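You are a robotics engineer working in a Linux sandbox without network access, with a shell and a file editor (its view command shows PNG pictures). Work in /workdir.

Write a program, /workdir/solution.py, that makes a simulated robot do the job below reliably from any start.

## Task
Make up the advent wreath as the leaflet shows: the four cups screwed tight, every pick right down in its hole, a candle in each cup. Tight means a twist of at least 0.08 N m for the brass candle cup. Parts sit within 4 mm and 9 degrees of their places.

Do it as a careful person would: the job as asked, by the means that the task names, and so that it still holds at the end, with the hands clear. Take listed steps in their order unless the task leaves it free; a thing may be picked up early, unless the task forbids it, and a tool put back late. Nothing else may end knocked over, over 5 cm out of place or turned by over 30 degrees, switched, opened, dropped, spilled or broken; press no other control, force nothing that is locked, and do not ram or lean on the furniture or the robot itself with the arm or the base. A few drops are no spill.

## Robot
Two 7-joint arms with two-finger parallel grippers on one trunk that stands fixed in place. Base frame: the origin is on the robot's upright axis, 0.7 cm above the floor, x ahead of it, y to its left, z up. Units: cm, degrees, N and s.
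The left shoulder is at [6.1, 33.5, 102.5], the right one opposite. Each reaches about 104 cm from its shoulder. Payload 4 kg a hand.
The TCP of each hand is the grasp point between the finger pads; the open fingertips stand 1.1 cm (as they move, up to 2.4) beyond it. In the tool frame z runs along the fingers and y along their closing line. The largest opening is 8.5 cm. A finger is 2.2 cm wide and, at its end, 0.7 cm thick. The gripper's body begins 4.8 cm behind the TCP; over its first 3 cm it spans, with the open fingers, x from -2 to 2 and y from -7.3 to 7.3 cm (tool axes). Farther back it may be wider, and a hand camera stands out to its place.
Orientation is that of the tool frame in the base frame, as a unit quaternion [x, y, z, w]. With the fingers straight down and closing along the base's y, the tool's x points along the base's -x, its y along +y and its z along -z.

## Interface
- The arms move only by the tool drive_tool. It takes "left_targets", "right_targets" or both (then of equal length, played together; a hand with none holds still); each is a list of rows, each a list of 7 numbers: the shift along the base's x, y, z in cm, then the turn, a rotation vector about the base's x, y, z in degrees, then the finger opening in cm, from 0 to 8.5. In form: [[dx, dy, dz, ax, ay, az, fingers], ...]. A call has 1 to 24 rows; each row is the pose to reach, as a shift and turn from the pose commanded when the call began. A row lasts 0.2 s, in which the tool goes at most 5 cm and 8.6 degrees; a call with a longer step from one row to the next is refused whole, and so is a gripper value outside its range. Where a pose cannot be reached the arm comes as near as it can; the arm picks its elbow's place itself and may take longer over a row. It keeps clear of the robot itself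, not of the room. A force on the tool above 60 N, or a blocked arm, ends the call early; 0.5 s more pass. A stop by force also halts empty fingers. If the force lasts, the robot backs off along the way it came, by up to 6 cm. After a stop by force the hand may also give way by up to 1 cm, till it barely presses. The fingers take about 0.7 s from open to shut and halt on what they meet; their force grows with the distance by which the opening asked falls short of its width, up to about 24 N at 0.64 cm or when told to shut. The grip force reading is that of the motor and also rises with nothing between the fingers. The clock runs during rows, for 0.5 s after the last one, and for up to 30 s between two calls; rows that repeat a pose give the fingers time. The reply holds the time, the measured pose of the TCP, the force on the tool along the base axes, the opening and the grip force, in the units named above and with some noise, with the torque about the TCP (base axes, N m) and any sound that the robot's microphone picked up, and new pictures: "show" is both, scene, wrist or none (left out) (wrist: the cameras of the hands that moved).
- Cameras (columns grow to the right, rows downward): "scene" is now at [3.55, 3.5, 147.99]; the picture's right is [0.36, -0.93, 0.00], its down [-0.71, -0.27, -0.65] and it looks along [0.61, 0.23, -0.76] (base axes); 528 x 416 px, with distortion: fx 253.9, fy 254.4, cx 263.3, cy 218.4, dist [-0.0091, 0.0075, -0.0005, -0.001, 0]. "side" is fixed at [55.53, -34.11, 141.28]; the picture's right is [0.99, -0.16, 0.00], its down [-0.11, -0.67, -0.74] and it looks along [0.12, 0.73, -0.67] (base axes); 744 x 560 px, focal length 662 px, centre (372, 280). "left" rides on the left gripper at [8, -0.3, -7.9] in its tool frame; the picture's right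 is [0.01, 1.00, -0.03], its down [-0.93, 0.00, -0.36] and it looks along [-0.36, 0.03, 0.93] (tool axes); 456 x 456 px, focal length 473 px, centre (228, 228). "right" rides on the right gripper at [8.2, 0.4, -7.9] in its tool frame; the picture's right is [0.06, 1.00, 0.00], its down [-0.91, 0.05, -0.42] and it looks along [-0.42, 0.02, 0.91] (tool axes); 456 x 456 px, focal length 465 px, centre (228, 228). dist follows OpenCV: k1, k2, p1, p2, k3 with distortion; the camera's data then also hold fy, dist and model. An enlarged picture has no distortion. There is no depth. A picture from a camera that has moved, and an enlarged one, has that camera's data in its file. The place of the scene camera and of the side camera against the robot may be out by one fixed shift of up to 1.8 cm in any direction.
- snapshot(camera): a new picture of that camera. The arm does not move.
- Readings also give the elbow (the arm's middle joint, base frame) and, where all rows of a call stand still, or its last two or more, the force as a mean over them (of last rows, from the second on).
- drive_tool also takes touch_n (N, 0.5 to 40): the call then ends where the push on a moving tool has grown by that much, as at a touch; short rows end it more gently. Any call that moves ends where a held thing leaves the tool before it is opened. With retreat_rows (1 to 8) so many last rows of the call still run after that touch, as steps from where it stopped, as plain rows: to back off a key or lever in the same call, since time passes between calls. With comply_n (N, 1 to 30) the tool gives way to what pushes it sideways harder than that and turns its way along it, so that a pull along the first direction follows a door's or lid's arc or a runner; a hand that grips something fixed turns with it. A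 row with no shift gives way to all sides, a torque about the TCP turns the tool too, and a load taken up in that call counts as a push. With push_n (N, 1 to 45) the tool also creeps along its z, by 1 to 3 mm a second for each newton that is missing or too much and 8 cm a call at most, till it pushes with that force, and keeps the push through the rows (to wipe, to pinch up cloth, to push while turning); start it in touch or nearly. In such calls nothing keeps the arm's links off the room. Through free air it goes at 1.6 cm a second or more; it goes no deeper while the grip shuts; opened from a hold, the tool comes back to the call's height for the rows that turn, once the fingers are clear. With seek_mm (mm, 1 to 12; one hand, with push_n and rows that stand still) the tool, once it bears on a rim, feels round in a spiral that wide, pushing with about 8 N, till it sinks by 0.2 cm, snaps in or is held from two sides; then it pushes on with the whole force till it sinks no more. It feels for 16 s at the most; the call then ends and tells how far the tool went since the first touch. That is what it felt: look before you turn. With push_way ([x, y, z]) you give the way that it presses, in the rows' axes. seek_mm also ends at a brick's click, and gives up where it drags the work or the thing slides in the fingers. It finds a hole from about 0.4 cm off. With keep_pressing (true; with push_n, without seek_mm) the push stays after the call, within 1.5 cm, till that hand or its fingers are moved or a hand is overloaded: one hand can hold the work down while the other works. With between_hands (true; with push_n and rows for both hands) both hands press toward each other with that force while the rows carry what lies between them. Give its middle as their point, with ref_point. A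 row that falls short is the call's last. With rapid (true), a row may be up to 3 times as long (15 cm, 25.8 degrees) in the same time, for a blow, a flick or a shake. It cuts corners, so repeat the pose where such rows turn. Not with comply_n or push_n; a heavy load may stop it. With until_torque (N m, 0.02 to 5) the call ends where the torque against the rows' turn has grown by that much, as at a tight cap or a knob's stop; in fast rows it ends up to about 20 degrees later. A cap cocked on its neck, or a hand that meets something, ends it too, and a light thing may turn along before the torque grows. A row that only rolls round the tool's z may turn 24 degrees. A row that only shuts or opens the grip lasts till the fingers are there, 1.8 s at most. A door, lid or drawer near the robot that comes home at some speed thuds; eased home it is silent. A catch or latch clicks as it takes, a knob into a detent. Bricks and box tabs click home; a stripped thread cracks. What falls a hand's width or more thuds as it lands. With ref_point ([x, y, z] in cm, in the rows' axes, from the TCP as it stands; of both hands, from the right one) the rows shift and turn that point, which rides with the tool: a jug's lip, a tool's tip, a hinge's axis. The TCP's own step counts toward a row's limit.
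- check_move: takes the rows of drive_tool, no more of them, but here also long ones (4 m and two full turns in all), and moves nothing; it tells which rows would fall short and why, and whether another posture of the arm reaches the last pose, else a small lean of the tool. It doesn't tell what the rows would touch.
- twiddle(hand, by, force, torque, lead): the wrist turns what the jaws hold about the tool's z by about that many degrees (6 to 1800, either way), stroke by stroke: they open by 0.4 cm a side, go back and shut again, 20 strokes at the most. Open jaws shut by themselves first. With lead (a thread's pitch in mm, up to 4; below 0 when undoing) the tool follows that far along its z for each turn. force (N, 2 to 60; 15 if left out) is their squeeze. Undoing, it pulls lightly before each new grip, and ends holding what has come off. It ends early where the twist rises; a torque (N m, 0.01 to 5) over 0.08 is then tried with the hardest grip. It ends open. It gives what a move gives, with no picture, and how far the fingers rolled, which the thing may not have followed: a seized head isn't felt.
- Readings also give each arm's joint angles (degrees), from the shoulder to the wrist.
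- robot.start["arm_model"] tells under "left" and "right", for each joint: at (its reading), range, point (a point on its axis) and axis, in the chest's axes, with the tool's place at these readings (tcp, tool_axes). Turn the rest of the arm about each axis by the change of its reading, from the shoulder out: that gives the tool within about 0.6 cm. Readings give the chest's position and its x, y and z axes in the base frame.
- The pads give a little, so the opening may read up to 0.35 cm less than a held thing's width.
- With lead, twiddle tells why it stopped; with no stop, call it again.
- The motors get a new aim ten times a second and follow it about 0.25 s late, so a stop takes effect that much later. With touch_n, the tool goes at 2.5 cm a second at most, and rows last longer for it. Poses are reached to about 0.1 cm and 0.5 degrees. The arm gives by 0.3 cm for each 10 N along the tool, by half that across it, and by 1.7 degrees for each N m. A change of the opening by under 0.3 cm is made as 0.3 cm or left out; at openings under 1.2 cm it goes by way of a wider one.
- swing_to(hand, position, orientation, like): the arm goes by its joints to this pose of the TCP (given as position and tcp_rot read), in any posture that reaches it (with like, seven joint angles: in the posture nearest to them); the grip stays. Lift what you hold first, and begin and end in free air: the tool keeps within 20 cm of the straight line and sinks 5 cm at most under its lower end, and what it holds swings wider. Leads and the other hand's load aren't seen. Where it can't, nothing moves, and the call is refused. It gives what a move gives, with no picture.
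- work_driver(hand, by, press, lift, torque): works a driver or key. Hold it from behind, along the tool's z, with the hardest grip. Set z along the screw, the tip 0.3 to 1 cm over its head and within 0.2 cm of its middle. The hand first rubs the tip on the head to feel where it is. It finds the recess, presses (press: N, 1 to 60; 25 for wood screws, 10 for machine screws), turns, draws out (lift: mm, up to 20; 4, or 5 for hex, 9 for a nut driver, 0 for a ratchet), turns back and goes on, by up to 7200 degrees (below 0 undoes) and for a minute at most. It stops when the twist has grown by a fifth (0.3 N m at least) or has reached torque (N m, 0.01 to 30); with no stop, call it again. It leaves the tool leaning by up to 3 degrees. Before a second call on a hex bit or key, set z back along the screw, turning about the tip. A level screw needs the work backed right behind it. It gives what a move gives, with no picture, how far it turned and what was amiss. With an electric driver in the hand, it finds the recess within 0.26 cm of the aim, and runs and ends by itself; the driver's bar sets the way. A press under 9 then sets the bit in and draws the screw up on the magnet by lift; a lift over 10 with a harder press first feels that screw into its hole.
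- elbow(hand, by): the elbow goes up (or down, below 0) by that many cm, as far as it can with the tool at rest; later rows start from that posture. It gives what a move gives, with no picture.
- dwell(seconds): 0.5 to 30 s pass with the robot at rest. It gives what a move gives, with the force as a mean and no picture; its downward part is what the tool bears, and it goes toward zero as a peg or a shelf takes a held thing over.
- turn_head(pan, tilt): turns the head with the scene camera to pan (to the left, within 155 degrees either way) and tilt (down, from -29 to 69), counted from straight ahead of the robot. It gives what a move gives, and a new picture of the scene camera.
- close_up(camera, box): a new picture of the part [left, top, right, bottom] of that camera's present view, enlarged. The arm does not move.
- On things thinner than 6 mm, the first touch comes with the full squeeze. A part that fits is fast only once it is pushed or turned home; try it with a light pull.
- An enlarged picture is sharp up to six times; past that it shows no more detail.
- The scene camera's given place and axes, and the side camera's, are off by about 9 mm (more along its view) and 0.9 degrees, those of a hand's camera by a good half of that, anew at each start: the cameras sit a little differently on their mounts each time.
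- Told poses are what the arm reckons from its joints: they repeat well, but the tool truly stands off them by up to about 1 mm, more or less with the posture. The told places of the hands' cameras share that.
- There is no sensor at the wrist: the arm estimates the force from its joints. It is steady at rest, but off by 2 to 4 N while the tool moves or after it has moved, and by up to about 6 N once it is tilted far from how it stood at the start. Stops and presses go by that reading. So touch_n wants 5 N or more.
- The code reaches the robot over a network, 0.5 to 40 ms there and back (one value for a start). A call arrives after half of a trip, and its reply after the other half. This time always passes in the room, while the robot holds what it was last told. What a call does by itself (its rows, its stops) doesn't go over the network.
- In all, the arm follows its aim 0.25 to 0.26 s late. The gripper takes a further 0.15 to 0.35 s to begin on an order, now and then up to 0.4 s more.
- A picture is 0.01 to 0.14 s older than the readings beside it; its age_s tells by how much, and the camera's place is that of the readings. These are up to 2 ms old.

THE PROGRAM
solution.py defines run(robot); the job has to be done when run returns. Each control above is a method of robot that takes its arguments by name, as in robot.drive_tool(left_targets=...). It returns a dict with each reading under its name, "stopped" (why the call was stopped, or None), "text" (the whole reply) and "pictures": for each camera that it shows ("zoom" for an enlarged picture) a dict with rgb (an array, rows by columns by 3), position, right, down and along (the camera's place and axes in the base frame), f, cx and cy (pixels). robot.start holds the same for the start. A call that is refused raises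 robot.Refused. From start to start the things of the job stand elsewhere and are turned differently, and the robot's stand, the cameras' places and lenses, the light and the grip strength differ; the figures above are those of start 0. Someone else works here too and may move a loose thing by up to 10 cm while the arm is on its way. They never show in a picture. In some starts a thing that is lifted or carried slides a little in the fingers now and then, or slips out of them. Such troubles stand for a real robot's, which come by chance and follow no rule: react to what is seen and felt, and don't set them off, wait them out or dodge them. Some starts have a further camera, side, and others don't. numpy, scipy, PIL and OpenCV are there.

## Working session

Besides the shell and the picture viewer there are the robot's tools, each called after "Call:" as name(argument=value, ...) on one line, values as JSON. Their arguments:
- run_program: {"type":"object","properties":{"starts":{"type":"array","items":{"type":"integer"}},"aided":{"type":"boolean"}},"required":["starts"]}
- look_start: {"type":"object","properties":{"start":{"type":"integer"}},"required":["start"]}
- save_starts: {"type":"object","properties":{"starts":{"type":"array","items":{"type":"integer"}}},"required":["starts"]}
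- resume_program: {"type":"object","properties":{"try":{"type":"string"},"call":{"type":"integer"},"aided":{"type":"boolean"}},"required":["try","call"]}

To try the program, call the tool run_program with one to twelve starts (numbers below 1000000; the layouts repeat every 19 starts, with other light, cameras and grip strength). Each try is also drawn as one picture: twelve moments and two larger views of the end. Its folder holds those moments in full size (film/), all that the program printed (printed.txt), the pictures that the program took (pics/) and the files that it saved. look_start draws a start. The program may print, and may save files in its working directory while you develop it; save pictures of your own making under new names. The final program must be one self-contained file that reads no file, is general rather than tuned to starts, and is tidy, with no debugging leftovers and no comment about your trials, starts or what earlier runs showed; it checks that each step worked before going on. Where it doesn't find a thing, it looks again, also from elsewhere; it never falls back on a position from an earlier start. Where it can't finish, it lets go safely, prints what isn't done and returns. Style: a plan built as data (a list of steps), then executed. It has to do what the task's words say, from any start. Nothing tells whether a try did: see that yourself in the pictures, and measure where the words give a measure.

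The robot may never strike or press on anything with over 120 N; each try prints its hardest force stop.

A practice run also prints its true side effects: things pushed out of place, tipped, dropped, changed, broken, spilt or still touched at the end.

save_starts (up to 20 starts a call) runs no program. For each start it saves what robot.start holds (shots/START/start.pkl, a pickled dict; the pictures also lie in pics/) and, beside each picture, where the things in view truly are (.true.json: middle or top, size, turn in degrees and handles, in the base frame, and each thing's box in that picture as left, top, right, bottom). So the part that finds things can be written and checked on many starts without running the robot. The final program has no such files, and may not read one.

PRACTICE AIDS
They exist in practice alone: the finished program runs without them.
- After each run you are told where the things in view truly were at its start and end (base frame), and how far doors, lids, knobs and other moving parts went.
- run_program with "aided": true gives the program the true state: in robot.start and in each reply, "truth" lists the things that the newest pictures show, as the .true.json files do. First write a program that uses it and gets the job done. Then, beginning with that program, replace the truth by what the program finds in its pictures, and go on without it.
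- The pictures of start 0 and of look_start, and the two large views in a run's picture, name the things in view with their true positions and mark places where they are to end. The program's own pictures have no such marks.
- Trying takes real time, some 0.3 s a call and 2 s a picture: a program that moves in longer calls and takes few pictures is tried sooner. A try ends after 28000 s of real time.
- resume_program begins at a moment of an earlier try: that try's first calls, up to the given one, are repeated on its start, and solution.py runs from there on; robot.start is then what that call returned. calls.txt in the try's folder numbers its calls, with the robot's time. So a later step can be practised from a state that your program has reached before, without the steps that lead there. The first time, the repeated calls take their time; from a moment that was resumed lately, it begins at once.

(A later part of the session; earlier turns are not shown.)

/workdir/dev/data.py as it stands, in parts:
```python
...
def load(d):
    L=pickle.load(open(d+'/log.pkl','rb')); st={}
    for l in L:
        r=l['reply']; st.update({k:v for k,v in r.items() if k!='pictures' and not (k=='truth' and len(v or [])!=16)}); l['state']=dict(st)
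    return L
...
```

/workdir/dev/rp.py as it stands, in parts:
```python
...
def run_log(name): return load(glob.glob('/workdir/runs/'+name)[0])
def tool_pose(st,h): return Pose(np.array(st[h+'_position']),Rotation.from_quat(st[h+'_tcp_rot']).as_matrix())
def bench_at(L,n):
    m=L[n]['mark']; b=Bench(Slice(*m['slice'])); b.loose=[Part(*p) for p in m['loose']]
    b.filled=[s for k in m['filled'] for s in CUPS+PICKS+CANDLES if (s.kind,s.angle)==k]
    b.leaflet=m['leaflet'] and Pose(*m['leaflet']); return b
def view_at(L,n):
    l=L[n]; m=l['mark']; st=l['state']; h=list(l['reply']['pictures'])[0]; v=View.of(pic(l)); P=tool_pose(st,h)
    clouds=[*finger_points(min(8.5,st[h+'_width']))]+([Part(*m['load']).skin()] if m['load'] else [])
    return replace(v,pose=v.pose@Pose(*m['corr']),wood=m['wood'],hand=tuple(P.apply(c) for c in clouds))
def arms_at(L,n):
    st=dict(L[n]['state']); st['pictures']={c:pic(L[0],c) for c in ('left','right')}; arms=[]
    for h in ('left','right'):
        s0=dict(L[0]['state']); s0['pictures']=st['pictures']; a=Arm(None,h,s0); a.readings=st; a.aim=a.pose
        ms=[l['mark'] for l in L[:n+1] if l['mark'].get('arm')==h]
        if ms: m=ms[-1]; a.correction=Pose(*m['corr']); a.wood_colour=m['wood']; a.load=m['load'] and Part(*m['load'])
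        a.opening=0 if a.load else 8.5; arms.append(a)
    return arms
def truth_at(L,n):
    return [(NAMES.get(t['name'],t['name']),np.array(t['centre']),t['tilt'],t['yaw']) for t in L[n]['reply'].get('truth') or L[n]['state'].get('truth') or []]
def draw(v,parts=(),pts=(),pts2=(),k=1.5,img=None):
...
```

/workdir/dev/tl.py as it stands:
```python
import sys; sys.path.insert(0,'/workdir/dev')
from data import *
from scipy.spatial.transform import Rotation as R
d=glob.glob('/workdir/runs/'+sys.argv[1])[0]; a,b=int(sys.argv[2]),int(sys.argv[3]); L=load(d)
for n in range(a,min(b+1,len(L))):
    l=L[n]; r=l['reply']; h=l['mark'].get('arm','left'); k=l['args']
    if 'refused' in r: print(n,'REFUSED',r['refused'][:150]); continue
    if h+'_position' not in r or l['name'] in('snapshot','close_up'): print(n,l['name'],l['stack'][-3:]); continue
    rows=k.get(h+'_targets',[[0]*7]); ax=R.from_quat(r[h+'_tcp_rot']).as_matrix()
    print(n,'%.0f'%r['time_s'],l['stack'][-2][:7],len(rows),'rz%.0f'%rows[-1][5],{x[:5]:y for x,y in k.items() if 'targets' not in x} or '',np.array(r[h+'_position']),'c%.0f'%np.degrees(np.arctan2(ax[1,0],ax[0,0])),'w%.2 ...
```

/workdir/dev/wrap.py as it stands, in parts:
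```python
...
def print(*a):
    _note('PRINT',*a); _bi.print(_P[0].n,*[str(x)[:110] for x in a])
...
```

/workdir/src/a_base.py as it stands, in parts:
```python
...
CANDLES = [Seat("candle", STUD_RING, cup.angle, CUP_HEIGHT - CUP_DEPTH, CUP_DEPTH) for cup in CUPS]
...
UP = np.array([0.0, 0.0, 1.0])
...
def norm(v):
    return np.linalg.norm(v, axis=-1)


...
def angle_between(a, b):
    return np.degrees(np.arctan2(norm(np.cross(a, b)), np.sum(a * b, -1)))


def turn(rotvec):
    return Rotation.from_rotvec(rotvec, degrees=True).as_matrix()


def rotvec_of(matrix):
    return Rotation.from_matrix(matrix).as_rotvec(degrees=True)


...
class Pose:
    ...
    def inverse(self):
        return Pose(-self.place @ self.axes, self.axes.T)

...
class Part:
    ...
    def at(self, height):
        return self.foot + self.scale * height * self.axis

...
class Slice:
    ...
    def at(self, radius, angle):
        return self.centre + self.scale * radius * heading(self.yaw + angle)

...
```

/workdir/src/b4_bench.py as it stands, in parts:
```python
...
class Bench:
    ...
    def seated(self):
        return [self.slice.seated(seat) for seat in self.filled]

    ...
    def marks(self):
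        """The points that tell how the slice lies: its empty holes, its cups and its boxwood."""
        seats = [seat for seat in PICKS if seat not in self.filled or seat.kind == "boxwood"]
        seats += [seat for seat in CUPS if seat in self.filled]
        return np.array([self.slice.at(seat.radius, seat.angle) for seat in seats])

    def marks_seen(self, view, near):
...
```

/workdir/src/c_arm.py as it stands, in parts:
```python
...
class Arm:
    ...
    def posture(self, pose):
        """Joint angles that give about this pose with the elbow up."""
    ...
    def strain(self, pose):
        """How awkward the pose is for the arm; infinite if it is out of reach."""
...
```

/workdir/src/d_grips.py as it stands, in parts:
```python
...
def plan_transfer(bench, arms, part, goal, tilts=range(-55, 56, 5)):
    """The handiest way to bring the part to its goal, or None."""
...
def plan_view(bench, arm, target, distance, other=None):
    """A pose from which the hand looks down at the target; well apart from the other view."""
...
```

```bash
cd /workdir/dev && cat ts.py tt.py; python3 tl.py 014_start7 120 153 | cut -c1-170; python3 tl.py 014_start7 215 234 | cut -c1-170
```

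```text
import sys; sys.path.insert(0,'/workdir/dev')
from data import *
from scipy.spatial.transform import Rotation as R
import re
d=glob.glob('/workdir/runs/'+sys.argv[1])[0]; a,b=int(sys.argv[2]),int(sys.argv[3]); L=load(d)
prev=None
for n in range(a,min(b+1,len(L))):
    l=L[n]; r=l['reply']; h=l['mark'].get('arm','left'); k=l['args']
    if h+'_position' not in r: continue
    ax=R.from_quat(r[h+'_tcp_rot']).as_matrix(); p=np.array(r[h+'_position']); T=r.get('truth') or []
    cups=[t for t in T if 'cup' in t['name'] and np.linalg.norm(np.array(t['centre'][:2])-p[:2])<2.5]; sl=[t for t in T if 'slice' in t['name']]
    c=np.degrees(np.arctan2(ax[1,1],ax[0,1])); cur=(c,cups[0]['yaw'] if cups else 0)
    if 'until_torque' in k and prev:
        snd=re.findall(r'sound.*',r['text'])
        print(n,k['until_torque'],'hand %4.0f cup %4.0f'%((prev[0]-cur[0]+20)%360-20,(prev[1]-cur[1]+20)%360-20),cups and (cups[0]['centre'],cups[0]['tilt']),sl and sl[0]['yaw'],'w%.2f'%r[h+'_width'],np.array(r[h+'_ft_force']),np.array(r[h+'_wrist_torque']),'STOP' if r['stopped'] else '',snd or '')
    prev=cur
from rp import *
for d in sorted(glob.glob('/workdir/runs/'+sys.argv[1])):
    L=load(d); cur=[]; out=[]
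    for n,l in enumerate(L+[dict(stack=[],args={})]):
        if 'run_down' in l['stack']: cur.append(n)
        elif cur:
            h=L[cur[0]]['mark']['arm']; tot=cup=best=0; lastmove=0
            def st(k):
                P=tool_pose(L[k]['state'],h); T=truth_at(L,k); c=[t for t in T if t[0]=='cup' and norm((t[1]-P.place)[:2])<2.5]; s=[t for t in T if 'slice' in t[0]]
                return azimuth_of(P.axes[:,1]),(c[0][3]-s[0][3] if c and s else None),(s[0][3] if s else 0),angle_between(P.axes[:,2],-UP)
            for k in cur+[cur[-1]+1]:
                a,b=st(k-1),st(k); dh=(a[0]-b[0]+20)%360-20 if 'turn_to' in L[k]['stack'] else 0; tot+=dh
                if a[1] is not None and b[1] is not None:
                    cup+=(a[1]-b[1]+30)%360-30
                    if cup>best+3: lastmove=tot
                    best=max(best,cup)
            out.append('[%d t%.0f n%d hand%.0f cup%.0f/%.0f sl%.0f tz%.2f]'%(cur[0],st(cur[0])[3],len(cur),tot,best,cup-best,st(cur[-1])[2]-st(cur[0]-1)[2],L[cur[-1]]['state'][h+'_wrist_torque'][2])); cur=[]
    print(d[-7:],' '.join(out))
120 284 turn_to 4 rz-5  [78.05 -0.26 81.75] c5 w2.49 [ 0.7 -0.9 -0.2] tz-0.19  
121 285 turn_to 4 rz-5  [78.02 -0.2  81.72] c0 w2.49 [ 1.2 -1.1  0.7] tz-0.20  
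122 286 turn_to 4 rz-5  [78.03 -0.14 81.72] c-5 w2.49 [ 1.1 -1.3  0.6] tz-0.13  
123 288 turn_to 4 rz-5  [78.05 -0.05 81.73] c-9 w2.49 [-0.6 -1.9 -0.2] tz-0.01  
124 289 turn_to 4 rz-5  [78.08  0.02 81.75] c-15 w2.49 [-0.2 -1.4  0.4] tz-0.08  
125 290 turn_to 4 rz-5  [78.09  0.09 81.73] c-20 w2.49 [ 0.4 -2.2  0.2] tz-0.06  
126 292 turn_to 4 rz-5  [78.12  0.17 81.72] c-25 w2.49 [0.8 0.  0.4] tz-0.24  
127 293 turn_to 4 rz-5  [78.17  0.26 81.72] c-30 w2.49 [ 0.8 -1.6  0.5] tz-0.14  
128 295 turn_to 11 rz-35 {'until': 0.2} [78.29  0.45 81.73] c-46 w2.49 [-1.3 -1.4  0.3] tz0.04 stopped in row 6 (left hand): the torque 
129 296 fingers 1 rz0  [78.28  0.45 81.73] c-46 w4.48 [-1.5 -1.7  0. ] tz0.04  
130 300 regrip 19 rz61  [78.04 -0.4  81.65] c16 w4.48 [0.9 0.3 0.3] tz-0.25  
131 302 fingers 1 rz0  [78.06 -0.42 81.76] c16 w2.56 [ 0.  -1.5  0.1] tz-0.15  
132 303 turn_to 4 rz-5  [78.06 -0.34 81.75] c11 w2.56 [ 0.6 -1.1 -0.5] tz-0.34  
133 304 turn_to 4 rz-5  [78.06 -0.28 81.75] c6 w2.56 [ 0.1 -0.6 -0.1] tz-0.04  
134 306 turn_to 4 rz-5  [78.02 -0.18 81.75] c0 w2.56 [ 0.7 -1.4 -0.5] tz-0.12  
135 307 turn_to 4 rz-5  [78.02 -0.12 81.75] c-4 w2.56 [ 0.7 -1.2  0.3] tz0.02  
136 308 turn_to 4 rz-5  [78.05 -0.03 81.75] c-9 w2.56 [ 2.  -1.5 -0.1] tz-0.20  
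137 310 turn_to 4 rz-5  [78.07  0.01 81.76] c-14 w2.56 [ 1.2 -1.4  0.4] tz-0.15  
138 311 turn_to 4 rz-5  [78.08  0.13 81.75] c-20 w2.56 [ 0.  -1.9 -0.3] tz-0.07  
139 312 turn_to 4 rz-5  [78.09  0.18 81.74] c-24 w2.56 [ 0.  -0.5 -0.1] tz0.08  
140 314 turn_to 4 rz-5  [78.15  0.25 81.74] c-29 w2.56 [ 0.2 -1.3  0. ] tz-0.05  
141 315 turn_to 11 rz-35 {'until': 0.2} [78.2   0.32 81.73] c-35 w2.56 [-0.1 -0.4  1.1] tz-0.09 stopped in row 4 (left hand): the torque 
142 316 fingers 1 rz0  [78.2   0.32 81.74] c-35 w4.56 [ 0.1 -1.3  1.1] tz-0.06  
143 320 regrip 16 rz51  [78.05 -0.38 81.74] c15 w4.56 [ 0.3 -1.9  0.5] tz-0.09  
144 322 fingers 1 rz0  [78.06 -0.41 81.75] c15 w2.49 [ 1.  -2.7  0.5] tz-0.11  
145 323 turn_to 4 rz-5  [78.05 -0.34 81.75] c11 w2.49 [ 1.7 -1.3  0.8] tz-0.11  
146 324 turn_to 4 rz-5  [78.   -0.36 81.74] c6 w2.49 [-0.3 -3.2 -0.4] tz0.28  
147 326 turn_to 4 rz-5  [77.95 -0.33 81.72] c1 w2.49 [-0.8 -3.1  0.2] tz0.17  
148 327 turn_to 4 rz-5  [77.91 -0.29 81.71] c-4 w2.49 [-0.2 -5.6 -0.4] tz0.32  
149 328 turn_to 4 rz-5  [77.92 -0.22 81.7 ] c-9 w2.53 [-1.6 -4.8  1.4] tz0.22  
150 330 turn_to 4 rz-5  [77.94 -0.12 81.69] c-14 w2.53 [-1.9 -4.4  0.2] tz0.33  
151 331 turn_to 4 rz-5  [77.95 -0.06 81.67] c-19 w2.56 [-2.9 -3.2  0.4] tz0.40  
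152 332 fingers 1 rz0  [78.08  0.06 81.73] c-19 w3.51 [ 0.1 -1.1  0.7] tz-0.14  
153 333 move 4 rz0  [78.05  0.06 87.25] c-19 w3.51 [-0.8 -0.9  0.1] tz-0.21  
215 490 turn_to 4 rz-5  [77.21  9.49 81.75] c17 w2.56 [ 0.2 -0.3 -0.6] tz-0.16  
216 492 turn_to 4 rz-5  [77.2   9.57 81.75] c12 w2.56 [ 0.6 -0.1  0.1] tz-0.12  
217 493 turn_to 4 rz-5  [77.18  9.61 81.75] c7 w2.56 [ 0.5 -1.5  0.2] tz-0.05  
218 495 turn_to 4 rz-5  [77.16  9.69 81.76] c2 w2.56 [ 1.1 -0.7  0.1] tz0.02  
219 496 turn_to 4 rz-5  [77.17  9.76 81.75] c-3 w2.56 [ 0.2 -0.9 -0.3] tz-0.15  
220 497 turn_to 4 rz-5  [77.19  9.81 81.76] c-8 w2.56 [-0.4 -0.4 -0.2] tz0.05  
221 499 turn_to 4 rz-5  [77.2   9.85 81.74] c-13 w2.56 [ 0.  -0.9  0.7] tz-0.07  
222 503 turn_to 14 rz-55 {'until': 0.2} [77.62 10.39 81.73] c-68 w2.56 [-1.1 -2.1 -0.3] tz0.07 stopped in row 14 (left hand): the torqu 
223 505 fingers 1 rz0  [77.61 10.39 81.73] c-68 w4.52 [-0.9 -2.1 -0.3] tz0.09  
224 510 regrip 24 rz100  [77.3   9.25 81.67] c31 w4.52 [ 0.4 -0.8 -0.7] tz0.06  
225 512 fingers 1 rz0  [77.28  9.32 81.7 ] c32 w2.49 [-0.4  0.8  0.1] tz0.07  
226 513 turn_to 4 rz-5  [77.26  9.37 81.71] c27 w2.49 [-0.1  1.1 -0.2] tz0.04  
227 514 turn_to 4 rz-5  [77.24  9.4  81.71] c22 w2.49 [-1.9  0.6  0.3] tz0.01  
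228 516 turn_to 4 rz-5  [77.28  9.22 81.69] c17 w2.49 [ 3.3 -3.7  0.3] tz0.44  
229 517 turn_to 4 rz-5  [77.25  9.21 81.68] c12 w2.49 [ 2.7 -4.5  0.9] tz0.31  
230 518 turn_to 4 rz-5  [77.22  9.24 81.7 ] c7 w2.53 [ 1.5 -4.  -0.1] tz0.36  
231 520 turn_to 4 rz-5  [77.18  9.25 81.69] c2 w2.53 [ 2.7 -4.1 -0.4] tz0.36  
232 521 turn_to 4 rz-5  [77.21  9.32 81.7 ] c-3 w2.56 [ 0.8 -6.8 -0.2] tz0.48  
233 522 fingers 1 rz0  [77.19  9.67 81.78] c-3 w3.51 [ 0.6 -1.  -1. ] tz-0.07  
234 524 move 4 rz0  [77.14  9.63 87.27] c-3 w3.51 [ 0.5 -1.6  0.9] tz-0.06  
```

```bash
cd /workdir/dev && python3 tt.py '014*' | cut -c1-220
```

```text
start11 [85 t25 n84 hand1004 cup990/0 sl0 tz0.65] [197 t30 n65 hand1004 cup990/0 sl-1 tz0.49] [290 t0 n33 hand1014 cup991/0 sl0 tz0.70] [534 t0 n34 hand1008 cup0/0 sl-1 tz0.62]
start13 [82 t0 n41 hand1053 cup1009/0 sl-3 tz0.15] [153 t20 n62 hand1043 cup1009/0 sl-3 tz0.18] [244 t0 n39 hand1042 cup1009/0 sl-1 tz0.24]
start17 [67 t30 n85 hand1043 cup1035/-1 sl-1 tz0.27] [183 t0 n35 hand1039 cup1022/0 sl-1 tz0.33] [312 t15 n46 hand1025 cup1022/0 sl-1 tz0.40] [389 t0 n35 hand1038 cup0/0 sl0 tz0.35]
_start2 [78 t15 n78 hand1263 cup1246/0 sl1 tz0.60] [186 t0 n79 hand1275 cup1240/0 sl0 tz0.12] [453 t0 n51 hand1288 cup1247/0 sl0 tz0.20] [533 t0 n63 hand1282 cup0/0 sl0 tz0.44]
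_start4 [77 t25 n65 hand999 cup966/0 sl-3 tz0.19] [174 t10 n38 hand951 cup968/-1 sl-1 tz0.51] [240 t5 n35 hand969 cup962/0 sl-1 tz0.36] [304 t0 n42 hand989 cup0/0 sl-1 tz0.58]
_start5 [68 t20 n65 hand1107 cup1113/0 sl-1 tz0.45] [163 t25 n77 hand1127 cup1113/0 sl0 tz0.34] [269 t0 n44 hand1114 cup1113/-1 sl-1 tz0.65] [342 t0 n49 hand1131 cup0/0 sl0 tz0.45]
_start6 [67 t20 n66 hand1117 cup1098/0 sl0 tz0.51] [162 t0 n48 hand1125 cup1098/0 sl0 tz0.69] [239 t0 n49 hand1122 cup1099/0 sl0 tz0.62] [317 t0 n44 hand1110 cup0/0 sl0 tz0.56]
_start7 [69 t30 n83 hand944 cup911/-1 sl-19 tz0.40] [180 t25 n53 hand934 cup911/-1 sl-14 tz0.48] [261 t5 n44 hand947 cup0/0 sl-4 tz0.54] [351 t0 n34 hand934 cup911/0 sl-1 tz0.51]
_start8 [75 t20 n52 hand929 cup918/-1 sl0 tz0.03] [156 t0 n30 hand940 cup919/0 sl0 tz0.17] [216 t0 n43 hand944 cup918/0 sl0 tz0.51] [288 t0 n31 hand928 cup0/0 sl-1 tz0.31]
_start9 [80 t25 n85 hand1114 cup0/0 sl-2 tz0.53] [193 t15 n73 hand1092 cup1048/0 sl0 tz0.05] [295 t0 n40 hand1074 cup1048/0 sl0 tz0.03] [364 t0 n48 hand1069 cup1046/0 sl0 tz0.19]
```

```bash
cd /workdir/dev && cat > tp.py <<'EOF'
from rp import *
allfree=[]
for d in sorted(glob.glob('/workdir/runs/'+sys.argv[1])):
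    L=load(d); cur=[]
    for n,l in enumerate(L+[dict(stack=[],args={})]):
        if 'run_down' in l['stack']: cur.append(n)
        elif cur:
            h=L[cur[0]]['mark']['arm']
            ks=[k for k in cur if 'stands_fast' in L[k]['stack']]
            tz=np.array([L[k]['state'][h+'_wrist_torque'][2] for k in ks]); w=[L[k]['state'][h+'_width'] for k in ks]
            # last run
            i=len(ks)-1
            while i>0 and ks[i-1]==ks[i]-1: i-=1
            base=np.median(tz[:i]) if i else np.nan
            # cusum on earlier with running baseline
            worst=0; c=0
            for j in range(9,i):
                if ks[j-1]!=ks[j]-1: c=0
                c=max(0,c+tz[j]-np.median(tz[:j])-0.15); worst=max(worst,c)
            allfree.append(worst)
            print(d[-7:],'n%d base %.2f sd %.2f worst cusum %.2f |'%(i,base,tz[:i].std(),worst),' '.join('%.2f'%x for x in tz[i:]-base),'| w',' '.join('%.2f'%(x-w[i]) for x in w[i:]))
            cur=[]
print(sorted(allfree)[-8:])
EOF
python3 tp.py '014*' | cut -c1-200
```

```text
start11 n27 base -0.03 sd 0.07 worst cusum 0.05 | -0.10 0.03 -0.07 0.04 0.18 0.23 0.23 0.08 0.68 | w 0.00 0.00 0.00 0.00 0.00 0.00 -0.04 -0.09 -0.13
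start11 n9 base -0.06 sd 0.05 worst cusum 0.00 | 0.06 0.03 0.14 0.10 0.04 0.01 0.48 0.56 0.55 | w 0.00 0.00 0.00 0.00 0.00 0.00 -0.04 0.00 0.05
start11 n9 base 0.03 sd 0.08 worst cusum 0.00 | 0.05 0.09 -0.04 0.32 0.67 | w 0.00 0.00 -0.09 -0.13 -0.09
start11 n9 base -0.03 sd 0.08 worst cusum 0.00 | 0.46 0.65 | w 0.00 0.04
start13 n9 base -0.22 sd 0.07 worst cusum 0.00 | 0.52 0.36 0.24 0.18 0.10 0.19 0.48 0.44 0.37 | w 0.00 0.00 0.00 0.00 -0.04 -0.08 -0.08 -0.04 0.00
start13 n18 base -0.18 sd 0.10 worst cusum 0.13 | 0.24 0.45 0.17 0.23 0.42 0.53 0.51 0.36 | w 0.00 0.05 0.00 -0.04 -0.08 -0.08 -0.04 0.00
start13 n9 base -0.08 sd 0.09 worst cusum 0.00 | 0.36 0.04 0.17 0.03 0.45 0.38 0.32 | w 0.00 -0.05 -0.05 -0.13 -0.13 -0.09 -0.05
start17 n18 base 0.01 sd 0.08 worst cusum 0.00 | -0.04 -0.02 -0.07 0.01 0.08 0.22 0.10 0.35 0.26 | w 0.00 0.00 0.00 -0.05 -0.05 -0.05 -0.07 -0.07 0.00
start17 n9 base 0.01 sd 0.05 worst cusum 0.00 | 0.34 0.32 | w 0.00 0.04
start17 n9 base -0.04 sd 0.04 worst cusum 0.00 | 0.07 0.04 0.11 0.23 0.15 0.20 0.17 0.44 0.44 | w 0.00 -0.05 -0.05 -0.05 -0.05 -0.05 -0.05 0.00 0.04
start17 n9 base 0.03 sd 0.04 worst cusum 0.00 | 0.41 0.32 | w 0.00 0.04
_start2 n36 base 0.10 sd 0.09 worst cusum 0.11 | 0.51 | w 0.00
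_start2 n45 base 0.03 sd 0.11 worst cusum 0.15 | 0.26 0.32 0.09 | w 0.00 0.04 0.11
_start2 n18 base -0.01 sd 0.06 worst cusum 0.00 | 0.00 0.02 0.21 0.21 | w 0.00 -0.04 -0.04 0.03
_start2 n27 base 0.00 sd 0.11 worst cusum 0.10 | 0.02 0.17 0.43 0.44 | w 0.00 -0.04 0.00 0.07
_start4 n18 base 0.06 sd 0.09 worst cusum 0.01 | 0.16 0.38 0.41 0.39 0.13 | w 0.00 0.03 0.03 0.06 0.13
_start4 n9 base 0.00 sd 0.03 worst cusum 0.00 | 0.10 0.14 0.43 0.51 | w 0.00 0.00 0.00 0.03
_start4 n9 base -0.03 sd 0.05 worst cusum 0.00 | 0.22 0.39 | w 0.00 0.07
_start4 n18 base 0.07 sd 0.07 worst cusum 0.00 | 0.01 -0.02 0.22 0.51 | w 0.00 -0.03 -0.06 -0.03
_start5 n18 base -0.07 sd 0.04 worst cusum 0.00 | 0.41 0.52 | w 0.00 0.08
_start5 n27 base 0.00 sd 0.08 worst cusum 0.05 | 0.00 0.06 -0.01 0.21 0.47 0.34 | w 0.00 -0.08 -0.08 -0.08 -0.08 0.04
_start5 n18 base -0.10 sd 0.04 worst cusum 0.00 | 0.74 | w 0.00
_start5 n18 base -0.01 sd 0.07 worst cusum 0.00 | 0.18 0.10 0.21 -0.07 0.30 0.47 | w 0.00 0.00 -0.03 -0.07 -0.15 -0.07
_start6 n18 base 0.25 sd 0.07 worst cusum 0.01 | 0.03 0.03 0.26 | w 0.00 -0.04 -0.11
_start6 n18 base 0.18 sd 0.06 worst cusum 0.00 | 0.22 0.14 0.10 -0.01 0.50 | w 0.00 -0.03 -0.07 -0.14 -0.14
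_start6 n18 base 0.09 sd 0.05 worst cusum 0.00 | 0.18 0.07 0.06 -0.09 0.37 0.53 | w 0.00 -0.03 -0.03 -0.07 -0.17 -0.07
_start6 n18 base 0.19 sd 0.07 worst cusum 0.00 | 0.37 | w 0.00
_start7 n27 base -0.08 sd 0.10 worst cusum 0.01 | -0.03 0.36 0.25 0.40 0.30 0.41 0.48 | w 0.00 0.00 0.00 0.00 0.04 0.04 0.07
_start7 n9 base -0.05 sd 0.07 worst cusum 0.00 | 0.09 0.06 0.49 0.36 0.41 0.41 0.53 | w 0.00 0.00 0.00 0.00 0.04 0.04 0.07
_start7 n18 base -0.00 sd 0.19 worst cusum 1.32 | 0.55 | w 0.00
_start7 n9 base 0.10 sd 0.08 worst cusum 0.00 | 0.02 0.21 0.13 0.05 0.25 0.41 | w 0.00 0.00 -0.04 -0.07 -0.11 -0.11
_start8 n9 base -0.22 sd 0.11 worst cusum 0.00 | 0.02 0.07 -0.05 0.14 0.29 0.25 | w 0.00 0.00 0.00 0.00 0.03 0.07
_start8 n9 base -0.19 sd 0.06 worst cusum 0.00 | 0.69 0.36 | w 0.00 0.04
_start8 n18 base 0.00 sd 0.06 worst cusum 0.00 | 0.30 0.03 -0.01 0.40 0.51 | w 0.00 -0.04 -0.07 -0.11 -0.11
_start8 n9 base -0.17 sd 0.08 worst cusum 0.00 | 0.26 0.32 0.48 | w 0.00 -0.03 0.04
_start9 n27 base -0.17 sd 0.08 worst cusum 0.08 | 0.23 0.24 0.21 0.02 -0.01 0.42 0.70 | w 0.00 0.00 0.00 -0.05 -0.08 -0.11 -0.08
_start9 n27 base -0.09 sd 0.09 worst cusum 0.04 | 0.41 0.29 0.06 -0.08 -0.13 0.10 0.45 0.24 0.14 | w 0.00 0.05 0.05 0.05 0.00 -0.06 -0.03 0.00 0.05
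_start9 n9 base -0.12 sd 0.07 worst cusum 0.00 | 0.05 0.03 0.15 0.14 0.51 0.19 0.15 | w 0.00 -0.06 -0.06 -0.06 -0.06 0.00 0.05
_start9 n18 base 0.07 sd 0.12 worst cusum 0.35 | 0.04 0.11 0.11 0.20 0.17 0.12 | w 0.00 -0.03 -0.03 0.00 0.03 0.08
[np.float64(0.04500000000000001), np.float64(0.08000000000000004), np.float64(0.1), np.float64(0.11000000000000001), np.float64(0.12500000000000003), np.float64(0.15000000000000005), np.float64(0.3450
```

```bash
cd /workdir/dev && python3 tl.py 014_start11 724 733 | cut -c1-170; grep -A12 '^ 72[0-9]' ../runs/014_start11/notes.txt | cut -c1-200 | head -14; python3 tl.py 014_start17 812 828 | cut -c1-170; grep '^ 8[0-3][0-9]' ../runs/014_start17/notes.txt | cut -c1-200
```

```text
724 snapshot ['grip', 'look', 'picture']
725 1371 feel 9 rz-0 {'touch': 7} [52.73 42.78 82.72] c10 w3.87 [-1.4  0.1  3.3] tz0.03  
726 1372 fingers 1 rz0  [52.7  42.74 82.68] c10 w2.16 [-1.7 -0.4  2.9] tz-0.08  
727 1374 move 7 rz-0  [52.7  42.73 86.24] c10 w2.16 [-1.4  0.5  0.9] tz-0.08  
728 1378 move 14 rz-30  [75.73  9.2  91.93] c-20 w2.16 [-1.1  0.3  1.8] tz-0.04  
729 snapshot ['sight_seat', 'look', 'picture']
730 1381 move 14 rz0  [ 95.82   5.3  104.22] c-21 w2.16 [-1.2  0.   1.3] tz-0.12  
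731 1382 move 4 rz0  [ 95.84   5.33 107.1 ] c-22 w2.16 [-1.6 -0.3  2.1] tz-0.07  
732 1387 move 20 rz29  [52.64 42.76 85.73] c10 w2.16 [-1.9 -0.1  1.9] tz-0.08  
733 1391 feel 18 rz0 {'touch': 7} [52.75 42.79 82.66] c10 w2.16 [-2.1  0.4  3.9] tz-0.12 stopped in row 18 (left hand): the force 
 722 1364.8 inspect ( candle[53.18 42.93 73.74]) -> candle[53.12 42.83 74.14]  calls 4 cpu 1.0
 727 1374.3 take ( candle[53.12 42.83 74.14] [52.67 42.75 82.61]l25@10c10) -> None left w 0.96 calls 5 cpu 0.1
 729 1377.8 relocate (  [81.2   9.33 78.65]) -> True slice [88.63  7.3  78.65] 29.5 1.040 calls 0 cpu 0.3
 730 1380.9 insert ( the candle at -45 degrees ) FAILED
 730 1380.9 place ( the candle at -45 degrees) FAILED
 730 1380.9 PRINT place: the left hand fell short (out of reach)
 735 1393.9 put_down ( [52.7  42.74 82.68]l25@10c10) -> None  calls 4 cpu 0.0
 738 1401.3 relocate (  [88.63  7.3  78.65]) -> True slice [75.45 14.81 78.65] 0.9 1.040 calls 0 cpu 0.3
 740 1403.7 recover () -> None  calls 10 cpu 2.7
 744 1411.7 inspect ( candle[53.24 42.85 74.13]) -> candle[53.27 42.84 74.15]  calls 4 cpu 1.0
 749 1421.6 take ( candle[53.27 42.84 74.15] [52.82 42.76 82.62]l25@10c10) -> None left w 0.96 calls 5 cpu 0.1
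 751 1424.8 relocate (  [81.12  9.3  78.65]) -> True slice [75.41 14.86 78.65] 1.0 1.040 calls 0 cpu 0.3
 754 1433.1 insert ( the candle at -45 degrees ) -> None off [0.08 0.04 0.08] f [0.  0.1 3.3] calls 3 cpu 0.0
 758 1437.2 relocate (  [75.41 14.86 78.65]) -> True slice [75.38 14.92 78.65] 1.1 1.040 calls 0 cpu 0.4
812 snapshot ['look_at', 'look', 'picture']
813 1556 move 13 rz27  [ 35.88  33.47 105.46] c0 w8.53 [-1.7 -0.5 -1.2] tz0.01  
814 1560 move 19 rz55  [44.85 23.86 91.05] c56 w8.53 [-0.8 -1.5 -0.8] tz0.00  
815 snapshot ['look_at', 'look', 'picture']
816 1562 move 10 rz24  [44.1  25.48 91.02] c72 w8.53 [-0.6 -1.  -0.7] tz-0.05  
817 1567 move 20 rz-69  [ 35.73 -33.52 105.56] c0 w8.53 [-0.6 -0.3  0.2] tz0.03  
818 1570 move 13 rz27  [ 64.62  -3.14 102.49] c27 w8.53 [-2.3  0.  -1.3] tz-0.03  
819 snapshot ['look_at', 'look', 'picture']
820 1574 move 13 rz-27  [ 35.81 -33.54 105.5 ] c-0 w8.53 [-1.5  0.1 -0.5] tz-0.08  
821 1576 move 7 rz-12  [ 43.75  28.43 107.33] c-12 w8.53 [ 0.4 -0.8 -1.6] tz-0.07  
822 snapshot ['look_at', 'look', 'picture']
823 1578 move 7 rz12  [ 35.8   33.53 105.44] c-0 w8.53 [-0.8 -0.4 -0.4] tz0.02  
824 1583 move 19 rz55  [44.78 23.87 91.04] c56 w8.53 [-0.5 -1.5 -1. ] tz-0.01  
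825 snapshot ['look_at', 'look', 'picture']
826 1584 move 10 rz24  [44.05 25.5  91.11] c72 w8.53 [-0.8 -1.5 -1.2] tz0.09  
827 1589 move 20 rz-69  [ 35.77 -33.53 105.53] c0 w8.53 [-0.4  1.3  0.1] tz-0.05  
828 1592 move 13 rz27  [ 64.61  -3.03 102.51] c27 w8.53 [-1.3 -1.1  0.2] tz0.03  
 803 1537.1 take ( candle[45.66 20.51 75.36] [45.58 20.54 83.58]l5@-20c-20) -> None left w 1.01 calls 5 cpu 0.1
 805 1539.5 relocate (  [66.47  6.21 79.66]) -> True slice [68.76 -1.   79.66] 62.8 0.992 calls 0 cpu 0.4
 808 1547.5 insert ( the candle at 45 degrees ) -> None off [-0.05 -0.07  0.07] f [-1.9 -0.5  5.3] calls 3 cpu 0.0
 812 1552.5 relocate (  [68.76 -1.   79.66]) -> True slice [68.73 -1.01 79.66] 62.5 0.992 calls 0 cpu 0.3
 812 1552.5 place ( the candle at 45 degrees) -> None  calls 18 cpu 2.3
 816 1562.1 inspect ( candle[47.58 27.3  75.  ]) FAILED
 816 1562.1 place ( the candle at -135 degrees) FAILED
 816 1562.1 PRINT place: the right hand fell short (out of reach)
 819 1569.8 relocate (  [68.73 -1.01 79.66]) -> True slice [68.72 -0.96 79.66] 62.5 0.992 calls 0 cpu 0.4
 822 1575.8 recover () -> None  calls 6 cpu 1.3
 826 1584.1 inspect ( candle[47.58 27.3  75.  ]) FAILED
 826 1584.1 place ( the candle at -135 degrees) FAILED
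 826 1584.1 PRINT place: the right hand fell short (out of reach)
 829 1591.8 relocate (  [68.72 -0.96 79.66]) -> True slice [68.7  -0.97 79.66] 62.5 0.992 calls 0 cpu 0.3
 832 1597.7 recover () -> None  calls 6 cpu 1.1
 836 1603.2 inspect ( candle[49.67 33.99 75.  ]) -> candle[49.75 33.81 75.43]  calls 4 cpu 1.4
```

```bash
cd /workdir/dev && cat data.py | head -40; cat > t1.py <<'EOF'
from rp import *
L=run_log('014_start11'); n=729
b=bench_at(L,n); v=view_at(L,n); seen=b.marks_seen(v,b.slice.at(7.6,-45)); print(seen, b.marks())
im=draw(v,b.seated,b.marks(),seen,k=1.6); cv2.imwrite('/workdir/v/a.png',im[...,::-1])
EOF
python3 t1.py
```

```text
import pickle,glob,cv2,numpy as np,sys,functools
np.set_printoptions(precision=2,suppress=True,linewidth=200)
@functools.lru_cache(4)
def load(d):
    L=pickle.load(open(d+'/log.pkl','rb')); st={}
    for l in L:
        r=l['reply']; st.update({k:v for k,v in r.items() if k!='pictures' and not (k=='truth' and len(v or [])!=16)}); l['state']=dict(st)
    return L
def pic(l,cam=None):
    ps=l['reply']['pictures']; p=dict(ps[cam] if cam else list(ps.values())[0]); p['rgb']=cv2.imdecode(np.frombuffer(p['rgb'],np.uint8),1); return p
def pics(d,phase=None): return [(n,l) for n,l in enumerate(load(d)) if l['reply'].get('pictures') and (phase is None or l['mark'].get('phase')==phase)]
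RUNS=sorted(glob.glob('/workdir/runs/01[01]_*'),key=lambda d:int(d.split('start')[1]))
def montage(ims,cols,out,labels=None,maxw=1900):
    h=max(i.shape[0] for i in ims); w=max(i.shape[1] for i in ims); rows=-(-len(ims)//cols); m=np.zeros((rows*h,cols*w,3),np.uint8)
    for k,i in enumerate(ims):
        if i.ndim==2: i=np.dstack([i]*3)
        m[k//cols*h:k//cols*h+i.shape[0],k%cols*w:k%cols*w+i.shape[1]]=i
    f=min(1,maxw/m.shape[1]); m=cv2.resize(m,None,fx=f,fy=f,interpolation=cv2.INTER_AREA)
    for k,t in enumerate(labels or []): cv2.putText(m,str(t),(int(k%cols*w*f)+2,int(k//cols*h*f)+12),0,.42,(255,255,0),1,cv2.LINE_AA)
    cv2.imwrite(out,m[...,::-1])
[[91.81  9.75 78.65]
 [86.52 -0.38 78.65]
 [79.51 -2.35 78.65]
 [72.49 -4.32 78.65]
 [76.47 19.32 78.65]
 [81.14  9.4  78.65]
 [84.21 15.01 76.56]] [[84.23 14.99 78.65]
 [75.31 23.54 78.65]
 [75.67  6.07 78.65]
 [66.76 14.62 78.65]
 [81.2   9.33 78.65]
 [80.96 20.51 78.65]
 [70.02  9.1  78.65]
 [69.78 20.28 78.65]]
```

View /workdir/v/a.png

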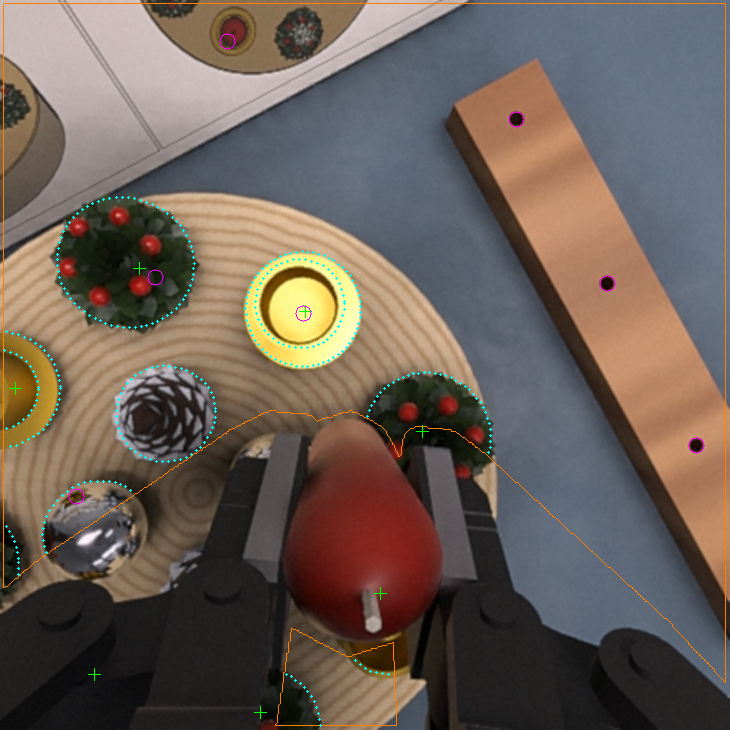

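```bash
cd /workdir/dev && cat > t1.py <<'EOF'
from rp import *
L=run_log('014_start17')
print(L[816]['reply']['text'][:900])
print(np.array(L[816]['args']['right_targets'])[[0,4,-1]])
m=L[816]['mark']; print(m['aim'])
arms=arms_at(L,815); a=arms[1]; r=np.array(L[816]['args']['right_targets'])[-1]; P=Pose(m['aim'][0]+r[:3],turn(r[3:6])@m['aim'][1]); print(P.place,P.wrist,angle_between(P.axes[:,2],-UP),a.strain(P),a.posture(P), norm(P.wrist-a.shoulder))
Q=tool_pose(L[816]['state'],'right'); print(Q.place,Q.wrist, rotvec_of((P.inverse()@Q).axes))
b=bench_at(L,813); arms=arms_at(L,812); part=[p for p in b.loose if abs(p.foot[1]-27.3)<.2][0]
for a in arms:
    t=plan_transfer(b,[a],part,b.slice.seated(CANDLES[2])); print(a.name,t and t.cost, plan_view(b,a,part.middle,20))
EOF
python3 t1.py
```

```text
time_s: 1562.1
left_position: [35.85, 33.49, 105.44]
left_tcp_rot: [0.999, 0.003, 0.043, 0.002]
left_ft_force: [-1.4, 0.0, -0.7]
left_wrist_torque: [0.08, -0.24, -0.01]
left_width: 8.53
left_grip_force: 0.0
left_joint angles: [1.3, -4.4, 2.7, 109.4, -0.2, 70.1, 1.3]
left_elbow: [2.8, 33.6, 144.4]
right_position: [44.1, 25.48, 91.02]
right_tcp_rot: [0.806, 0.563, 0.18, 0.028]
right_ft_force: [-0.6, -1.0, -0.7]
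right_wrist_torque: [0.27, -0.2, -0.05]
right_width: 8.53
right_grip_force: 0.1
right_joint angles: [58.8, 48.0, -7.2, 62.5, 21.9, 54.5, -3.5]
right_elbow: [22.6, -6.58, 130.69]
right hand out of reach, approached as far as the arm can: row 5 (row 5: the arm would meet the other arm; short by 0.3 cm and 4.0 degrees)
right joints allow a turn about the tool's z of: [210.0, -200.0]
chest position: [-0.02, 0.0, 102.48]
chest axes: [[1.0, 0.0, 0.0], [0.0, 1.0, 0.0], [0.0, 0.0, 1.0]]
hea
[[  0.     0.     0.04   0.    -0.     0.     8.5 ]
 [ -0.92   1.92   0.04 -16.79  -9.86  13.5    8.5 ]
 [ -1.6    3.37   0.04 -30.24 -14.87  23.98   8.5 ]]
(array([44.85, 23.86, 91.05]), array([[ 0.52,  0.83,  0.22],
       [ 0.76, -0.56,  0.34],
       [ 0.4 , -0.  , -0.92]]))
[43.25 27.23 91.09] [ 30.68  28.21 119.41] 24.000000000000007 1.24838798959436 [68.05 57.82  0.   42.26  0.   72.31 17.46] 68.66732717624039
[44.1  25.48 91.02] [ 34.13  20.6  119.96] [ 7.25  9.55 17.8 ]
left 2.3436126219163627 Pose(place=array([45.28, 29.44, 91.9 ]), axes=array([[ 0.9 , -0.15,  0.4 ],
       [-0.13, -0.99, -0.06],
       [ 0.41,  0.  , -0.91]]))
right 0.9500998815831713 Pose(place=array([44.83, 23.84, 91.04]), axes=array([[ 0.52,  0.82,  0.23],
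       [ 0.75, -0.57,  0.34],
       [ 0.41,  0.  , -0.91]]))
```

```bash
cd /workdir/dev && head -c 1500 e4.py; echo; echo ------; tail -c 1500 drop_job.py; cat lint.py | head -40; cat th.py
```

```text
def main(g,robot):
    h='left'; C=np.array([65.92,21.5,77.9]); yaw=-64.3
    g.rel(h,[0,0,10],grip=4.5)
    X=np.array([52,20,92.])
    R=orient(40,65,-150); g.move('right',X-R.apply(np.array([8,0,-7.8])+34*np.array([-0.4,0,0.917])),R)
    tilt=20
    for name,top,depth,length,goal,az in [('ball',[54.2,34.5,78.9],1.5,5.1,C+2.9*U(yaw),yaw+90),('cone',[60,37.4,79.5],2.0,5.7,C+2.9*U(yaw+90),yaw),('boxwood',[64.0,2.9,78.9],1.5,5.1,C+7.85*U(yaw),yaw+90),('red candle',[52.4,45.2,84],3.0,10.2,np.array([59.3,23.9,80.9]),0)]:
        top=np.array(top); R=orient(azim(h,top),tilt); p=top-depth*Z-R.apply([0,0,1.2])
        g.move(h,p+8*Z,R,grip=5.5,show='wrist'); g.move(h,p,hold=1); r=g.fingers(h,0,show='wrist'); b2(g,h,name,r,tr(g,name,top))
        off=g.rot(h).inv().apply(top-length*Z-g.pos(h))
        for i in range(3): r=g.rel(h,[0,0,.3],hold=2); b2(g,h,' lift',r)
        g.rel(h,[0,0,14]); R=orient(-40,tilt)
        g.move(h,X-2*Z-R.apply(off),R,show='wrist'); print(tr(g,name,X),g.pos(h)+g.rot(h).apply(off))
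        zoomat(g,'right',X,4.5)
        R=orient(az,tilt); p=goal-R.apply(off)
        g.move(h,p+5*Z,R); g.move(h,p+.6*Z,hold=2); r=g.move(h,p+.5*Z,hold=2,show='wrist'); b2(g,h,' hover',r,tr(g,name,goal+3*Z),goal)
        r=g.move(h,p-2.3*Z,step=.15,touch_n=6,show='wrist'); b2(g,h,' touch',r,tr(g,name,goal+3*Z))
        r=g.drive(h,[[0]*7]*3,push_n=10,seek_mm=4,push_way=[0,0,-1],show='wrist'); b2(g,h,' seek',r,tr(g,name,goal+3*Z),tr(g,'slice')[:2])
        for f in (18,28):
 
------
random.default_rng(int(b.slice.centre[0]*100))
        for arm in self.arms: self.park(arm,True)
        C=b.slice.centre
        for arm in self.arms:
            az=arm.bearing(C)
            for da,tilt,roll,dist,off in [(0,24,0,42,0),(0,24,70,30,3),(0,24,-70,30,3),(0,50,0,26,0),(40,30,0,23,0),(-40,30,0,23,0)]:
                T=C+off*heading(az+roll)
                self.travel(arm,arm.leaned_into_reach(arm.viewpoint(T,dist,tool_axes(az+da,tilt,roll)),T)); self.robot.mark(phase='cal',arm=arm.name); arm.look()
            self.park(arm)
        idx=lambda k:[p.i for p in sorted(b.loose,key=lambda p:p.foot[0]) if p.kind==k]
        for i in idx('cup')+idx('ball')+idx('cone')+idx('candle')[:2]+idx('boxwood')[::2]:
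            try: self.drop(i,rng)
            except (Setback,self.robot.Refused,ValueError) as e:
                print('SETBACK',e)
                for arm in self.arms:
                    if arm.parked: continue
                    try: arm.load=None; arm.fingers(arm.width+1); arm.move(arm.leaned_into_reach(arm.pose.shifted(8*UP),arm.pose.place+8*UP)); self.park(arm,True)
                    except (Setback,self.robot.Refused) as e: print('  again',e)
        for arm in self.arms:
            self.park(self.other(arm)); arm.opening=8.5
            for a in (70,125,180):
                self.travel(arm,self.above(arm,C+20*heading(azimuth_of(back)+arm.side*a),40)); self.robot.mark(phase='survey',arm=arm.name); arm.look()
def run(robot):
    DropJob(robot).main()
import ast,sys,builtins,re
src=open(sys.argv[1] if len(sys.argv)>1 else 'solution.py').read().split('# ======== dev')[0]
t=ast.parse(src)
defined=set(dir(builtins)); used=set(); attrs=set(); funcs=[]
for n in ast.walk(t):
    if isinstance(n,ast.Name): (used if isinstance(n.ctx,ast.Load) else defined).add(n.id)
    elif isinstance(n,(ast.FunctionDef,ast.ClassDef)): defined.add(n.name); funcs.append(n.name)
    elif isinstance(n,ast.arg): defined.add(n.arg)
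    elif isinstance(n,ast.alias): defined.add((n.asname or n.name).split('.')[0])
    elif isinstance(n,ast.ExceptHandler) and n.name: defined.add(n.name)
    elif isinstance(n,ast.Attribute): attrs.add(n.attr)
    elif isinstance(n,ast.Constant) and isinstance(n.value,str): attrs.add(n.value)
print('undefined',used-defined)
print('unused',sorted(x for x in defined-used-attrs-set(dir(builtins)) if not x.startswith('_')))
print('long',[i+1 for i,l in enumerate(src.split('\n')) if len(l)>100])
from rp import *
import collections
S=collections.defaultdict(list)
for d in sorted(glob.glob('/workdir/runs/'+sys.argv[1])):
    L=load(d)
    for n,l in enumerate(L):
        m=l['mark']
        if m.get('load') and not L[n-1]['mark'].get('load'):
            ld=Part(*m['load']); h=m['arm']; e=n
            while e+1<len(L) and L[e+1]['mark'].get('load') and 'touch_n' not in L[e+1]['args']: e+=1
            row=[]
            for k in (n-2,n-1,n,e):
                P=tool_pose(L[k]['state'],h); T=[t for t in truth_at(L,k) if t[0]==ld.kind and norm(t[1]-P.place)<4]
                if T: row.append(np.r_[(T[0][1]-ld.moved(P).at(LEN[ld.kind]/2))@np.array([np.cross(UP,P.axes[:,1]),P.axes[:,1],UP]).T,T[0][2]])
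            if len(row)==4 and row[0][3]<20:
                S[ld.kind].append(row)
                if norm(row[3][:3]-row[1][:3])>.17 or row[3][3]>=3 or abs(row[3][2])>.3: print(d[-7:],n,ld.kind,*row)
for k,r in S.items():
    r=np.array(r); print(k,len(r),'before mean',r[:,0].mean(0),'sd',r[:,0].std(0),'| hover mean',r[:,3].mean(0),'sd',r[:,3].std(0))
```

```bash
cd /workdir/dev && cat > t1.py <<'EOF'
from rp import *
L=run_log('014_start17')
for n in list(range(540,590)):
    l=L[n]; m=l['mark']; h=m['arm']; P=tool_pose(l['state'],h)
    T=[t for t in truth_at(L,n) if t[0]=='boxwood' and norm(t[1]-P.place)<6]
    if T: print(n,l['stack'][-2:],(T[0][1]-P.place)@P.axes,T[0][2],np.array(l['state'][h+'_ft_force']),l['state'][h+'_width'],(l['reply'].get('stopped') or '')[30:110])
EOF
python3 t1.py | cut -c1-200 | head -36
```

```text
543 ['feel', 'follow'] [-0.33  0.1   2.32] 0 [-1.9 -0.9  0.5] 5.92 
544 ['fingers', 'follow'] [-0.32  0.08  2.37] 4 [-1.7 -0.8  0.2] 4.33 
545 ['move', 'follow'] [-0.31  0.05  2.4 ] 4 [-1.3 -0.1 -0.4] 4.33 
546 ['move', 'follow'] [-0.35  0.05  2.46] 4 [-2.2 -0.4 -1.3] 4.33 
547 ['look', 'picture'] [-0.35  0.05  2.46] 4 [-2.2 -0.4 -1.3] 4.33 
548 ['move', 'follow'] [-0.32  0.14  2.44] 4 [-1.9 -0.8  0.1] 4.33 
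549 ['move', 'follow'] [-0.3   0.13  2.45] 4 [-2.1 -0.6 -0.3] 4.33 
550 ['feel', 'follow'] [-0.4   0.11  2.42] 4 [-1.3 -0.7  0.6] 4.33  the force on the tool changed by as much as was asked; the commanded pose now l
551 ['move', 'follow'] [-0.37  0.07  2.39] 4 [-0.9 -0.8  0.3] 4.33 
552 ['feel', 'follow'] [-0.36  0.07  2.41] 4 [-1.3 -1.   1.4] 4.33  the force on the tool changed by as much as was asked; the commanded pose now l
553 ['move', 'follow'] [-0.37  0.03  2.44] 4 [-2.   0.  -0.2] 4.33 
554 ['feel', 'follow'] [-0.31  0.08  2.44] 5 [-1.9 -0.7  0.5] 4.33  the force on the tool changed by as much as was asked; the commanded pose now l
555 ['move', 'follow'] [-0.36  0.09  2.37] 5 [-1.5 -1.   0.4] 4.33 
556 ['feel', 'follow'] [-0.4   0.13  2.41] 6 [-1.1 -0.7  0.6] 4.33  the force on the tool changed by as much as was asked; the commanded pose now l
557 ['move', 'follow'] [-0.35  0.09  2.4 ] 5 [-1.5  0.3 -0.8] 4.33 
558 ['feel', 'follow'] [-0.45  0.11  2.4 ] 6 [-2.2 -0.7  0.6] 4.28  the force on the tool changed by as much as was asked; the commanded pose now l
559 ['move', 'follow'] [-0.41  0.13  2.33] 6 [-1.   0.3 -0.5] 4.28 
560 ['feel', 'follow'] [-0.44  0.05  2.42] 7 [-1.2  0.2  0.7] 4.28  the force on the tool changed by as much as was asked; the commanded pose now l
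561 ['move', 'follow'] [-0.37  0.15  2.36] 7 [-1.3 -0.3 -1.1] 4.28 
562 ['feel', 'follow'] [-0.4   0.08  2.36] 8 [-1.5 -0.1 -0.8] 4.28  the force on the tool changed by as much as was asked; the commanded pose now l
563 ['move', 'follow'] [-0.42  0.16  2.37] 8 [-1.4 -0.5 -1.1] 4.28 
564 ['feel', 'follow'] [-0.43  0.07  2.42] 8 [-2.  -1.1  0.3] 4.28  the force on the tool changed by as much as was asked; the commanded pose now l
565 ['move', 'follow'] [-0.39  0.09  2.4 ] 7 [-1.2 -1.8  0.3] 4.28 
566 ['feel', 'follow'] [-0.41  0.1   2.36] 8 [-2.  -1.2  0.4] 4.28  the force on the tool changed by as much as was asked; the commanded pose now l
567 ['move', 'follow'] [-0.41  0.08  2.43] 9 [-1.2 -0.7  0.3] 4.28 
568 ['feel', 'follow'] [-0.41  0.1   2.36] 10 [-1.7 -0.5  1.5] 4.28  the force on the tool changed by as much as was asked; the commanded pose now l
569 ['move', 'follow'] [-0.47  0.1   2.4 ] 10 [-0.9 -0.5 -0.1] 4.28 
570 ['feel', 'follow'] [-0.48  0.1   2.36] 10 [-1.5 -1.6  0.7] 4.28  the force on the tool changed by as much as was asked; the commanded pose now l
571 ['move', 'follow'] [-0.41  0.08  2.41] 10 [-2.  -1.2 -0.2] 4.28 
572 ['feel', 'follow'] [-0.42  0.06  2.39] 10 [-2.6 -0.2  2.1] 4.28  the force on the tool changed by as much as was asked; the commanded pose now l
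573 ['move', 'follow'] [-0.42  0.07  2.4 ] 9 [-1.3  0.2  0.3] 4.28 
574 ['feel', 'follow'] [-0.44  0.11  2.38] 11 [-1.1  0.1 -0.1] 4.28  the force on the tool changed by as much as was asked; the commanded pose now l
575 ['move', 'follow'] [-0.5   0.06  2.33] 11 [-1.3 -0.2 -0.3] 4.28 
576 ['feel', 'follow'] [-0.48  0.04  2.34] 11 [-1.7  0.2  1.1] 4.28  the force on the tool changed by as much as was asked; the commanded pose now l
577 ['move', 'follow'] [-0.47  0.17  2.4 ] 11 [-2.4 -0.5 -0.7] 4.28 
578 ['feel', 'follow'] [-0.48  0.08  2.36] 11 [-1.7 -0.6  0.9] 4.28  the force on the tool changed by as much as was asked; the commanded pose now l
```

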